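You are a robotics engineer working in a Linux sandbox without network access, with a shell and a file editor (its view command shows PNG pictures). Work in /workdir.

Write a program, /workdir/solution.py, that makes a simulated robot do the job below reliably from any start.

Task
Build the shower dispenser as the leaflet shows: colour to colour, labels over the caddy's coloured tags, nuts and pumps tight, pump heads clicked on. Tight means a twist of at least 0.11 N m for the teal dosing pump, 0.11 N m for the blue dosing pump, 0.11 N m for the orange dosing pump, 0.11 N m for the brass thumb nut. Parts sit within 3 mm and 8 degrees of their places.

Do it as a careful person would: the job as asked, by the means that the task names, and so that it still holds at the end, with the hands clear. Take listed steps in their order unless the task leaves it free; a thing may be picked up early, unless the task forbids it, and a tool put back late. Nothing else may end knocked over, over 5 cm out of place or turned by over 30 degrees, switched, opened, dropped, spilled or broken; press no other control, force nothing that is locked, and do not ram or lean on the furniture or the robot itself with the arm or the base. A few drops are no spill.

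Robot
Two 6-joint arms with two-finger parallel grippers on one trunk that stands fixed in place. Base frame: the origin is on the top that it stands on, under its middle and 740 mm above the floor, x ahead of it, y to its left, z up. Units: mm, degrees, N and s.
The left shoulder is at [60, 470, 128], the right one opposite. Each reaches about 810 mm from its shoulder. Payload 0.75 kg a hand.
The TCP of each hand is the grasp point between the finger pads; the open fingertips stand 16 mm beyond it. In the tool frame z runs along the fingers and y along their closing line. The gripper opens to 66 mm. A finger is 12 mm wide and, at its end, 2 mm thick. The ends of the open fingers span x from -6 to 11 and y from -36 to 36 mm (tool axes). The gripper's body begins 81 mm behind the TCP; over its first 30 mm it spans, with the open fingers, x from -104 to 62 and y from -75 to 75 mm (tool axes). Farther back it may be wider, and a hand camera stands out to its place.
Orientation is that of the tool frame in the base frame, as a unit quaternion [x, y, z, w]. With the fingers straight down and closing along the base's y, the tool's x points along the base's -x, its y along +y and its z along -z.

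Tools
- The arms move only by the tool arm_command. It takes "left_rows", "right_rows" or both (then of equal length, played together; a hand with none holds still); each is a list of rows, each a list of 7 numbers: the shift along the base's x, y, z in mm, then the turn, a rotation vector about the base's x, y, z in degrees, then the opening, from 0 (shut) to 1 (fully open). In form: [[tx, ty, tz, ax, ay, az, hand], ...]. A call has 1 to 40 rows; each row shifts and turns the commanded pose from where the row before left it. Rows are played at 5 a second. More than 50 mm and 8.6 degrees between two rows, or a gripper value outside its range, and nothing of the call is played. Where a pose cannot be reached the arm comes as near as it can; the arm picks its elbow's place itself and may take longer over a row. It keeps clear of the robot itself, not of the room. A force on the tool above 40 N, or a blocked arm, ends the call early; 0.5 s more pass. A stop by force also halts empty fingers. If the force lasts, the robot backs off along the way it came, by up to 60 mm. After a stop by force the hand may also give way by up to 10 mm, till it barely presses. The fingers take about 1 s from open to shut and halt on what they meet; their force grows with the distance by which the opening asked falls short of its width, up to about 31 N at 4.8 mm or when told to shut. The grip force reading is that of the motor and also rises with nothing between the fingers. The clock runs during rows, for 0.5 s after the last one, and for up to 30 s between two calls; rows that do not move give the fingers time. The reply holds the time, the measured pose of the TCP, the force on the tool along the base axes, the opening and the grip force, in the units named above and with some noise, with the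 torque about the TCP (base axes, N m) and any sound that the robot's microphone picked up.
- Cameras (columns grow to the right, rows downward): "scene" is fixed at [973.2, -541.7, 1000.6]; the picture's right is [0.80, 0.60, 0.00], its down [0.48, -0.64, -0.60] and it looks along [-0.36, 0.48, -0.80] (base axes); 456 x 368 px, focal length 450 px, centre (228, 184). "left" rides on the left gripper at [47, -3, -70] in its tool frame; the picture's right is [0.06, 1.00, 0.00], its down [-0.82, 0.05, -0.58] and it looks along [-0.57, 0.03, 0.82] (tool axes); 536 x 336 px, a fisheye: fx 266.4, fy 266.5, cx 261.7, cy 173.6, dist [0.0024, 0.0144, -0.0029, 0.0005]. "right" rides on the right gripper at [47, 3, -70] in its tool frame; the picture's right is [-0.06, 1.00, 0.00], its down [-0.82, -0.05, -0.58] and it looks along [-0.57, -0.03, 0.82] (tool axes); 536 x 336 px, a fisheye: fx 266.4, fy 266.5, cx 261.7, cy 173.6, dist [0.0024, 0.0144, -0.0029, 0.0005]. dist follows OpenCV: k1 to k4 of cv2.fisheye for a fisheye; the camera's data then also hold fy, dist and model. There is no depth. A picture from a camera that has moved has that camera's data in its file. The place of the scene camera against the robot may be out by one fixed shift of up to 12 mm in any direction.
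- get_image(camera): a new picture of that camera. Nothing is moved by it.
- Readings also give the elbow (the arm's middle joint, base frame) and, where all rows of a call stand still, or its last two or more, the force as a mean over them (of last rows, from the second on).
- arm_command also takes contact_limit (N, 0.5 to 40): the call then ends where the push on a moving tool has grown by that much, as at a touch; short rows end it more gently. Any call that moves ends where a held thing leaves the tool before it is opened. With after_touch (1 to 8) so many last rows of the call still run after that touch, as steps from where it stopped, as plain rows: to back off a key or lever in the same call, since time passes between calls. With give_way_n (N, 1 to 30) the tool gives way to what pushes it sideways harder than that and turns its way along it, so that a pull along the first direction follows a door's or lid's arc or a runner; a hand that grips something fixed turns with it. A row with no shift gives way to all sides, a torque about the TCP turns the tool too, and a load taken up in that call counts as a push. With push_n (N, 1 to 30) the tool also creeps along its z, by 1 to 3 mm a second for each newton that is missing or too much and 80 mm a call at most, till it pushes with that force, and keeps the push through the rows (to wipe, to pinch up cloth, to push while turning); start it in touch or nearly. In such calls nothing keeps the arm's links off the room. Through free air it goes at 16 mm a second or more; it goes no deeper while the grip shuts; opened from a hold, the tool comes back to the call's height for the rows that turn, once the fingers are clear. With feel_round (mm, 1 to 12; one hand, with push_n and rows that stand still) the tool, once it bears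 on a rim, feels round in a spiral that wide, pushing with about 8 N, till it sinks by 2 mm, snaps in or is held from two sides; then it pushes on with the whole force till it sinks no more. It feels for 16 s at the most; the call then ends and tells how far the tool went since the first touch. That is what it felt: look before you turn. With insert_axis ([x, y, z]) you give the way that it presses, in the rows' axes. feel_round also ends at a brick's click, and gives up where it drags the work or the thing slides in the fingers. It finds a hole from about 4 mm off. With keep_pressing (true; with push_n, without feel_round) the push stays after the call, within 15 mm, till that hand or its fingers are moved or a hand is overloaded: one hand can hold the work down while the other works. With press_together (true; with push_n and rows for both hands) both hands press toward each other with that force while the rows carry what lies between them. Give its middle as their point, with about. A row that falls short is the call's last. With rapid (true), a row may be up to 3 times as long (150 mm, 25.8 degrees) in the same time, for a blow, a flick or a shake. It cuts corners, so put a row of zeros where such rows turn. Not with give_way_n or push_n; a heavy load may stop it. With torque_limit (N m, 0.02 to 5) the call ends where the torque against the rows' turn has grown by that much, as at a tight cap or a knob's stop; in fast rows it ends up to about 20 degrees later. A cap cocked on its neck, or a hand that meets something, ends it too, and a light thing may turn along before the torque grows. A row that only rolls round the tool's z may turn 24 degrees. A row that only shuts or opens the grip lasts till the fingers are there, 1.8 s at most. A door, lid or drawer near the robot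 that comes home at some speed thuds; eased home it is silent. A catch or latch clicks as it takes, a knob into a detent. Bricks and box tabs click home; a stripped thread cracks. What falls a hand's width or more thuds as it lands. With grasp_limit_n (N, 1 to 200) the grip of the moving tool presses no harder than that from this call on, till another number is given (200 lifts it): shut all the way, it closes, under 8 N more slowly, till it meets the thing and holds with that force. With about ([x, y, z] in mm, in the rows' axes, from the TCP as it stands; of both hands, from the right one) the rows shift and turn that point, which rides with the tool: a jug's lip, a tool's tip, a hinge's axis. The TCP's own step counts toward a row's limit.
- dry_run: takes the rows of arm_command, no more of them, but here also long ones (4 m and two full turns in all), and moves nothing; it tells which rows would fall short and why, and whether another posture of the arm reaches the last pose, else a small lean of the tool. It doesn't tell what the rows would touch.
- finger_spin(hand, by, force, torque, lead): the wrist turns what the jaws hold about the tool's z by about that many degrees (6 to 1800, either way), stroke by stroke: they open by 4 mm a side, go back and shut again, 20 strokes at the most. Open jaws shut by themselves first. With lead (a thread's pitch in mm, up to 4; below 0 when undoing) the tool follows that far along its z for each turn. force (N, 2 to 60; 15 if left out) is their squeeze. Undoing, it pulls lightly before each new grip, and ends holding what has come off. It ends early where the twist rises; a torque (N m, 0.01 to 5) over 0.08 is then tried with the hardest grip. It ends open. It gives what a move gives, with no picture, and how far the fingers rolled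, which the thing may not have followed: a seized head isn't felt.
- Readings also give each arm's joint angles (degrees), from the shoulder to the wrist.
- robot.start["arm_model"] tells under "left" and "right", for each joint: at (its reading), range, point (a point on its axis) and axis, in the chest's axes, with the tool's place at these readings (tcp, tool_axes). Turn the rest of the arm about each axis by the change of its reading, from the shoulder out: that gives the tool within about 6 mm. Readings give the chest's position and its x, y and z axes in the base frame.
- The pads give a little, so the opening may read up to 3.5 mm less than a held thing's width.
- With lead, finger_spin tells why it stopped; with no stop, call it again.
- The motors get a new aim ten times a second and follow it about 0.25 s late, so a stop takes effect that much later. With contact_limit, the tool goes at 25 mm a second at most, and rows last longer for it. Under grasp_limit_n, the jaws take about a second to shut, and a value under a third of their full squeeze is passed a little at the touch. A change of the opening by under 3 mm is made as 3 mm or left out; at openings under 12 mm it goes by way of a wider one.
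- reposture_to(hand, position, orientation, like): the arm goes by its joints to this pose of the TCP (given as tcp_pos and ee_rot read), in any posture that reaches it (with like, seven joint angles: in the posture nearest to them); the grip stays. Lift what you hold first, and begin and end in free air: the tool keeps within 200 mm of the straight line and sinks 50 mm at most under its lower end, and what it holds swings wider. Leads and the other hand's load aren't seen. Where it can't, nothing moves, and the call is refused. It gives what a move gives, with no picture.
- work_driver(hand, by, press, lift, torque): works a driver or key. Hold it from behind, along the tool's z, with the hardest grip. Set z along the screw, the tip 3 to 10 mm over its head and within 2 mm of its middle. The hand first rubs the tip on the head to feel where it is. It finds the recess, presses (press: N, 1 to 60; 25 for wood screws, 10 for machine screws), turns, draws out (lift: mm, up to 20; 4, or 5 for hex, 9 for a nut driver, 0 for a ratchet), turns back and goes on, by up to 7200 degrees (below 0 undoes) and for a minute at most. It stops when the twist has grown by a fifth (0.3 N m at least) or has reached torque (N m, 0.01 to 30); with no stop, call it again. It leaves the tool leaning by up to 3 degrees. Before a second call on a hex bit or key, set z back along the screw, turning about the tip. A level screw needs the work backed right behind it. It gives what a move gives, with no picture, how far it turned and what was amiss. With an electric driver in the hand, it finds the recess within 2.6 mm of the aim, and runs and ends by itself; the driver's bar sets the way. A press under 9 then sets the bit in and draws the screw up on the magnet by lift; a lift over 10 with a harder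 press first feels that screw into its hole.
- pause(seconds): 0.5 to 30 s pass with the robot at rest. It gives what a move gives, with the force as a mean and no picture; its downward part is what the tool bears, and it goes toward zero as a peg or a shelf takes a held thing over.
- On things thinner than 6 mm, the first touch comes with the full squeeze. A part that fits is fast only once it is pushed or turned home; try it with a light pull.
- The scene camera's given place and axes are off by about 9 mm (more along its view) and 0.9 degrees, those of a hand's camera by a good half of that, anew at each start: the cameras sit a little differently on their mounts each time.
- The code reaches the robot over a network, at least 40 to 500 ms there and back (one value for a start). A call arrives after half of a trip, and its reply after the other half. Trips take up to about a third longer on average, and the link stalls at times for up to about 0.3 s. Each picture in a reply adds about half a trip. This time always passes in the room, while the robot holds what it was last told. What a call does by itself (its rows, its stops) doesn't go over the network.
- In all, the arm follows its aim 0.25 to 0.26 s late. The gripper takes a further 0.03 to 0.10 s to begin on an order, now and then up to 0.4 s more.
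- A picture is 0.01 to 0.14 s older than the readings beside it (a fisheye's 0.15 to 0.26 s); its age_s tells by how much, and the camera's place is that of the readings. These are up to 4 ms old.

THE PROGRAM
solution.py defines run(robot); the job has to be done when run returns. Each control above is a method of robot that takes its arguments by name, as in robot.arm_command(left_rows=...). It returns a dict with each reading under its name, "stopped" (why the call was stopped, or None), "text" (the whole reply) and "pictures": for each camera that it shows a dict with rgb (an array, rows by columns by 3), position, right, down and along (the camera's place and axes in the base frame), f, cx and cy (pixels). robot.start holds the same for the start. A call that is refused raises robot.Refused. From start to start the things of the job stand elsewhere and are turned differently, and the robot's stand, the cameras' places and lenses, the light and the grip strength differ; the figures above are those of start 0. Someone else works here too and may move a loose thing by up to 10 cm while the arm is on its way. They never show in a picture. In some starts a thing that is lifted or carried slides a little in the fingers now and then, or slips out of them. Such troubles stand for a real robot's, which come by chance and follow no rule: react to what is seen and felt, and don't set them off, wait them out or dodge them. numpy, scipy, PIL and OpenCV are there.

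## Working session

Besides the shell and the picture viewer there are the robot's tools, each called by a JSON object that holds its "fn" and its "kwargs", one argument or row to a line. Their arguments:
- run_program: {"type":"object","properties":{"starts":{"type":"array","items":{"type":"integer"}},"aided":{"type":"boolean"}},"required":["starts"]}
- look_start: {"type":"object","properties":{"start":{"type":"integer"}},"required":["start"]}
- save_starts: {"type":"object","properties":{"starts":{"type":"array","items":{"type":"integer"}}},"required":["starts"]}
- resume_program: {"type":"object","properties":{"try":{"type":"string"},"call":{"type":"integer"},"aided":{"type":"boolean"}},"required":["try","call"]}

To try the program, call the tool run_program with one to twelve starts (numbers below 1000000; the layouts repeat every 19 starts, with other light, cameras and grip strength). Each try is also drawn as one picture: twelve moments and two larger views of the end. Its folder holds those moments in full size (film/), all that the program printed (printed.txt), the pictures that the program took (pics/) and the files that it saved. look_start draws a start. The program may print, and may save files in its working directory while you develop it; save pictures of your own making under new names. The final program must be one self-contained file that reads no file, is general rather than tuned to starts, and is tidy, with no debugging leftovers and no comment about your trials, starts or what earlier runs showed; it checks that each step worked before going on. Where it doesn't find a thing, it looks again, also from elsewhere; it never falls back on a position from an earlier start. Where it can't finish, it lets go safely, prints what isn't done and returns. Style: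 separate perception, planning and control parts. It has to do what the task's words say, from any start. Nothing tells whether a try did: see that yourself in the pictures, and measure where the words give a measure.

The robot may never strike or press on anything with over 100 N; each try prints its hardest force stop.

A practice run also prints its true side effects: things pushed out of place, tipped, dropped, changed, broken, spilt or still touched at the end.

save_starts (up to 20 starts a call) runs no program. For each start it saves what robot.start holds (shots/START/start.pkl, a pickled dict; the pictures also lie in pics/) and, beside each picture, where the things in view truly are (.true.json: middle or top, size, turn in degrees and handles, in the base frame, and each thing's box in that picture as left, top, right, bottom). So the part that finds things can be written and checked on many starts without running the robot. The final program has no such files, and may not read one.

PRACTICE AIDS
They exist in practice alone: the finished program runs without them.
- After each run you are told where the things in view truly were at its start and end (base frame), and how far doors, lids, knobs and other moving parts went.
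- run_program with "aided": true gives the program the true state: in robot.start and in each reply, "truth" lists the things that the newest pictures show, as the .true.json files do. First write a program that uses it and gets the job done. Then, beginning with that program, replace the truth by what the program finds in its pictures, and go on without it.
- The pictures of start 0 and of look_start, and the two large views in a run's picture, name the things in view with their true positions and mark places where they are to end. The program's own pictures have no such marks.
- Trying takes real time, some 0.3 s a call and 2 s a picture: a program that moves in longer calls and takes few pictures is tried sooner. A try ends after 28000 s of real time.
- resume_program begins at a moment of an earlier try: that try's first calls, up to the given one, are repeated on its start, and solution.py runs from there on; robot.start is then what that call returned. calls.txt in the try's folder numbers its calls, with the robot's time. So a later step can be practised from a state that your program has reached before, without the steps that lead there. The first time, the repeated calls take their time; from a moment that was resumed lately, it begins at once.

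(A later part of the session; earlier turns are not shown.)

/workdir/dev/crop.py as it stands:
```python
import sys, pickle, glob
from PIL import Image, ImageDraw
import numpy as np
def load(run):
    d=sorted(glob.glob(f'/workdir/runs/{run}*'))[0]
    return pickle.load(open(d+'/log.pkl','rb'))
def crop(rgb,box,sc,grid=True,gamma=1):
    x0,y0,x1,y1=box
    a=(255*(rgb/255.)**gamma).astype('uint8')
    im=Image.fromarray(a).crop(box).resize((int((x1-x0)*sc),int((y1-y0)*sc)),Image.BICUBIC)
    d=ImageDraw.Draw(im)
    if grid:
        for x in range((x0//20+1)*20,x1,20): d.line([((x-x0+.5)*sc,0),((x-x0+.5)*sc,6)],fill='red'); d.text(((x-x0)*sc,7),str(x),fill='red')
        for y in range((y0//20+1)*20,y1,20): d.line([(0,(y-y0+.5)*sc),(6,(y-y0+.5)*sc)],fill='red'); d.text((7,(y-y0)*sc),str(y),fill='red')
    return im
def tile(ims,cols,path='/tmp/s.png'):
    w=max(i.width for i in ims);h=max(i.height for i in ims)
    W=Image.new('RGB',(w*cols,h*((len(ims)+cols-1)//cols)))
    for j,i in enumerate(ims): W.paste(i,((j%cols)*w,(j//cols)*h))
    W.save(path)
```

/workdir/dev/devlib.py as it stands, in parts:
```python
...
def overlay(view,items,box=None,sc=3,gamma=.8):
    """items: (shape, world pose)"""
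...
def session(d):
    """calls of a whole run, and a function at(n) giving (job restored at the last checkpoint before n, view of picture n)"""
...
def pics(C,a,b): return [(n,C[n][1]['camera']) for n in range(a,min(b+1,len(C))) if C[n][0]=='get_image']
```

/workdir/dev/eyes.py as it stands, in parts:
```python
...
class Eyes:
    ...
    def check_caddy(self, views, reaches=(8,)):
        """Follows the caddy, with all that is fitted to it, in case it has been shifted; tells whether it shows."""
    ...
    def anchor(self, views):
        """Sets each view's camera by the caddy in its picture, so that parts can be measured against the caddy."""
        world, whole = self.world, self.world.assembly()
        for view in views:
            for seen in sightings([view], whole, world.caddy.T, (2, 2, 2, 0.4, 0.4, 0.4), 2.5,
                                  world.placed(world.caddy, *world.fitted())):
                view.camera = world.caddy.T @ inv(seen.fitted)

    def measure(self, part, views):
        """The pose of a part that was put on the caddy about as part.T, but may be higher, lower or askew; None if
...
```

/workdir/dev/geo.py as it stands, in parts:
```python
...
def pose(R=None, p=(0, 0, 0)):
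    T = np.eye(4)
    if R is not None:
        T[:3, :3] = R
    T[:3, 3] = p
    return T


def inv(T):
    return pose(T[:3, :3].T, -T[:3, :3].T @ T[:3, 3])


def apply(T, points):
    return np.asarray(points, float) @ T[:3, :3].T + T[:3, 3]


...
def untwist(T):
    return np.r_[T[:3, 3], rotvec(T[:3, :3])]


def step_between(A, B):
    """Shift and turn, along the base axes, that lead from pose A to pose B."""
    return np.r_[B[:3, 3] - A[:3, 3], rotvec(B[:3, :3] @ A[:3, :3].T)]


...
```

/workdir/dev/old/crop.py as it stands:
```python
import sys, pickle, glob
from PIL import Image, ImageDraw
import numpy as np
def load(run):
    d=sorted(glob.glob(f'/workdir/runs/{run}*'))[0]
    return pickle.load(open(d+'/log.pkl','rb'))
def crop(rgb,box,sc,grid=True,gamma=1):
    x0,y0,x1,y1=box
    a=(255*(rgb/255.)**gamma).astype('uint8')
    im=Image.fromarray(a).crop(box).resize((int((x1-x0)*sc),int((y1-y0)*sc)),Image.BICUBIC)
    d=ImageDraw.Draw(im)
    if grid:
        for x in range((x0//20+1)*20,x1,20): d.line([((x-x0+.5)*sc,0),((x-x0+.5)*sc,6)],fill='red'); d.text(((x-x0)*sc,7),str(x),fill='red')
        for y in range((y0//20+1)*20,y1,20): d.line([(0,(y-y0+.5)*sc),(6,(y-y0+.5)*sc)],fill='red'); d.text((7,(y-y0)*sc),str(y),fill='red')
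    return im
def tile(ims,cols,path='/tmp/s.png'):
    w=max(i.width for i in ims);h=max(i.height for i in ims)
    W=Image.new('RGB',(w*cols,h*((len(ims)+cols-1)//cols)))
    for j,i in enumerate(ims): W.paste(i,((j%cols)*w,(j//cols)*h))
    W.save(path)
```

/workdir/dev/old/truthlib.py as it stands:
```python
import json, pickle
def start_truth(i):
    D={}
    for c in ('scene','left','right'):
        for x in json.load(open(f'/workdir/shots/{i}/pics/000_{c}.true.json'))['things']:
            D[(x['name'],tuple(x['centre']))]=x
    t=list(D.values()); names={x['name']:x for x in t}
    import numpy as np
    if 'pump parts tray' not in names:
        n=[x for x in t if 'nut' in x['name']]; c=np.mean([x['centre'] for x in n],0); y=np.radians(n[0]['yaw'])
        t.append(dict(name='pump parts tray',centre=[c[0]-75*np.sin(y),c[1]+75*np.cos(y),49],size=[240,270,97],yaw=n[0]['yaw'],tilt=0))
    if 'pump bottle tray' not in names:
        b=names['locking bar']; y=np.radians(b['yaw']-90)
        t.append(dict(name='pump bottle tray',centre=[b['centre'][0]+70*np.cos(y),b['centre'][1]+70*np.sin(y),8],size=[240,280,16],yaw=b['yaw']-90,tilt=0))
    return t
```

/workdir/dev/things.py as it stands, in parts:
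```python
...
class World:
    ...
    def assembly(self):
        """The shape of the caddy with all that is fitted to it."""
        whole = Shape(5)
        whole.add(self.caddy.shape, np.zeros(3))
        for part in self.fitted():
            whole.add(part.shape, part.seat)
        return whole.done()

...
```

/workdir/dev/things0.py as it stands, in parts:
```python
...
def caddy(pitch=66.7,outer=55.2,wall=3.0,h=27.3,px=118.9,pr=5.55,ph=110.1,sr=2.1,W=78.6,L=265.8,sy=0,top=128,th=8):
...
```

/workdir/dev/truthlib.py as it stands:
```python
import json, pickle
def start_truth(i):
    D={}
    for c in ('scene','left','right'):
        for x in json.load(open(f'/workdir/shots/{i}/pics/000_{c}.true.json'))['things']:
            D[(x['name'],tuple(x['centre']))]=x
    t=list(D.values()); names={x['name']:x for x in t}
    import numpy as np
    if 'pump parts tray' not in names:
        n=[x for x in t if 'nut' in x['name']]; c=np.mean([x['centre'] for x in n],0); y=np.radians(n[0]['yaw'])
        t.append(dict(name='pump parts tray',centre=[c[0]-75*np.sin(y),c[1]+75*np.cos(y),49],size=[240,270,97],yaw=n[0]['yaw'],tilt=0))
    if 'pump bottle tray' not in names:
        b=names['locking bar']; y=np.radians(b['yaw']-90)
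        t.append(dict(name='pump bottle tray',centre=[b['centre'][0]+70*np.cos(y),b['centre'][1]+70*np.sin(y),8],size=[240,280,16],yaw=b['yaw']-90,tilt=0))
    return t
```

View /tmp/s.png

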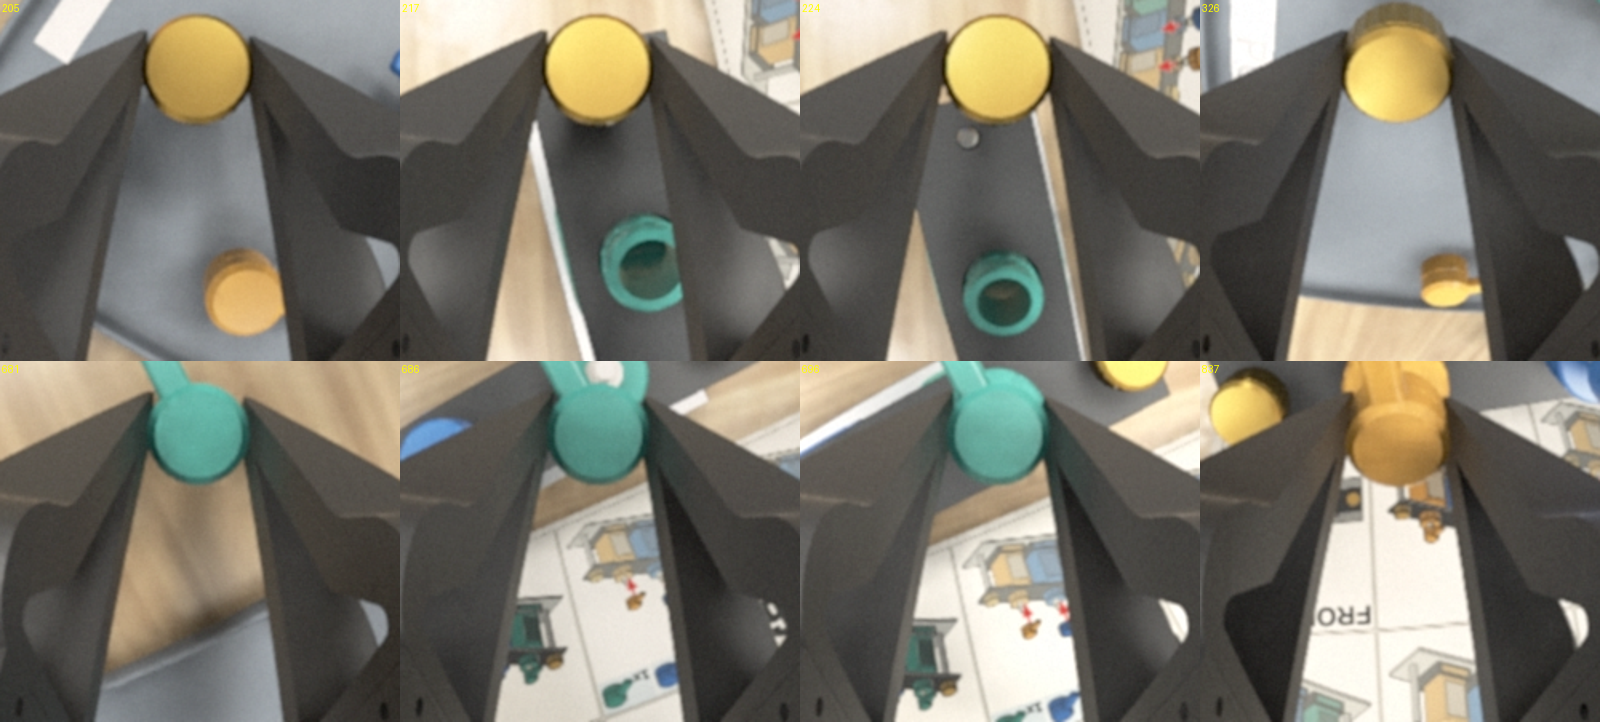

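```bash
cd /workdir/dev; grep -n 'inspect\|CHECK\|passed\|settled\|lookout\|drag\|caddy at' /workdir/runs/024_start2/printed.txt | cut -c1-170 | sed -n '5,24p'; cat > tn2.py <<'EOF'
from devlib import *
C,at=session('024_start2')
print(pics(C,157,165))
j,_=at(162); w=j.world; V=[at(n,j)[1] for n,c in pics(C,159,165) if c!='scene']
p=w.bottles[2]; p.T=w.caddy.T@pose(p=(66.7,0,8)); b=w.caddy.T
print([ (t.name,t.seat, apply(inv(b),t.T[:3,3]).round()) for t in w.bottles])
print(j.eyes.check_caddy(V,(8,30)),step_between(b,w.caddy.T),j.eyes.proof)
c=[v.camera for v in V]; j.eyes.anchor(V); print([step_between(a,v.camera) for a,v in zip(c,V)])
p.T=w.caddy.T@pose(p=(66.7,0,8)); T=j.eyes.measure(p,V); print(untwist(inv(w.caddy.T)@T),j.eyes.proof)
tile([overlay(v,[(w.assembly(),w.caddy.T),(p.shape,T)],None,1.4) for v in V],2)
EOF
python tn2.py
```

```text
10:#54 drag [-105.8 1.0 -0.0 0.0 -0.0 13.9]
11:#55 drag [-15.1 12.9 0.0 0.0 0.0 1.8]
12:#56 drag [-2.6 0.9 0.0 0.0 0.0 0.7]
13:#60 caddy at [2.6 -0.2 0.7 -0.2 0.2 -0.6] 0.47
14:#60 CHECKPOINT caddy t 179.90 cpu 41
16:#63 CHECKPOINT caddy t 191.00 cpu 42
22:#76 lookout [-20.0 0.0 0.0] True [0.2 -0.5 -1.0 -0.1 0.1 -0.1] 0.44
23:#89 settled 9 [-1.6 -0.1 1.5 0.3 0.5 -0.1] || true [-66.5   0.1  34. ] yaw 0 tilt 0 caddy [388.0, -32.0] 97.0
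24:#91 passed? 9.07 14.80 [-0.7 0.7] 2.10
25:#99 inspect teal bottle 2 [-68.0 -3.5 10.6 -1.3 0.1 -0.8] 0.47 || true [-65.6  -1.    9. ] yaw 0 tilt 0 caddy [388.0, -32.0] 97.0
33:#120 lookout [-17.3 -10.0 0.0] True [-0.0 -0.5 1.1 0.1 0.1 -0.2] 0.40
34:#126 settled 3 [-0.3 -0.5 -1.8 -0.4 0.2 -0.0] || true [-1.1 -0.9 31. ] yaw 0 tilt 0 caddy [388.0, -32.0] 97.0
35:#128 passed? 1.97 14.80 [-1.2 0.1] 0.10
36:#136 inspect blue bottle 2 [0.5 -0.3 9.4 -0.1 -0.0 0.1] 0.53 || true [ 0. -0.  9.] yaw 0 tilt 0 caddy [388.0, -32.0] 97.0
38:#136 CHECKPOINT blue bottle t 317.70 cpu 49
44:#147 lookout [-17.3 -10.0 0.0] True [0.6 -0.8 0.6 0.2 -0.0 0.1] 0.47
45:#155 settled 5 [0.7 -0.2 2.3 0.2 -0.2 0.2] || true [64.4 -0.9 35. ] yaw 0 tilt 0 caddy [388.0, -32.0] 97.0
46:#157 passed? 5.57 14.80 [-1.3 1.5] 0.50
47:#165 inspect orange bottle 2 [63.9 -3.8 11.6 -1.4 1.2 -0.4] 0.35 || true [66.5 -0.1  9. ] yaw 1 tilt 0 caddy [388.0, -32.0] 97.0
[(157, 'right'), (162, 'right'), (164, 'right'), (165, 'scene')]
[('teal bottle', None, array([-68.,  -4.,  11.])), ('blue bottle', array([0., 0., 8.]), array([ 0., -0.,  8.])), ('orange bottle', None, array([67., -0.,  8.]))]
True [-0.4 -0.7  0.   0.1  0.1  0.1] 0.44464075579928
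[array([-0.6,  1. , -0.3, -0.3, -0.1,  0.1]), array([ 0.9, -0.6,  0.6,  0.3,  0. , -0. ])]
[64.  -3.8 11.6 -1.4  1.2 -0.4] 0.34685053894940004
```

View /tmp/s.png

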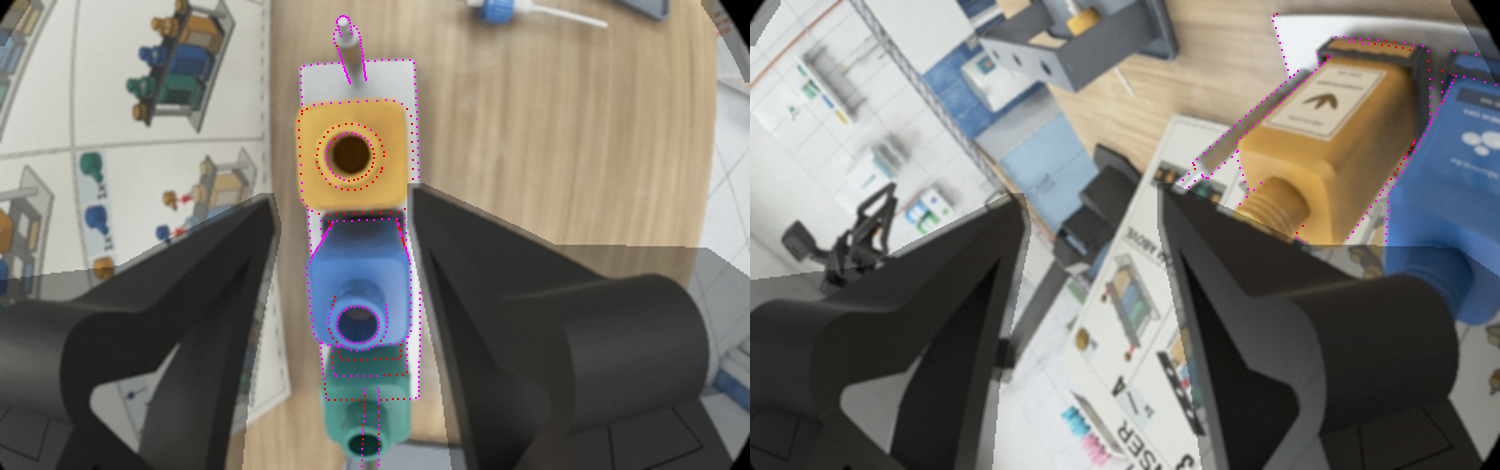

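```bash
cd /workdir/dev; cat > tn3.py <<'EOF'
from devlib import *
C,at=session('024_start15')
ims=[]
for n,name in ((209,'first nut'),(331,'second nut'),(437,'teal pump'),(446,'teal pump'),(526,'blue pump'),(612,'orange pump'),(752,'blue pump head'),(163,'locking bar')):
    j,v=at(n); w=j.world; j.eyes.check_caddy([v])
    im=overlay(v,[(w.assembly(),w.caddy.T)],(100,20,430,336),1.2); ImageDraw.Draw(im).text((2,2),str(n),fill='yellow'); ims.append(im)
tile(ims,4)
EOF
python tn3.py
```

```text
(no output)
```

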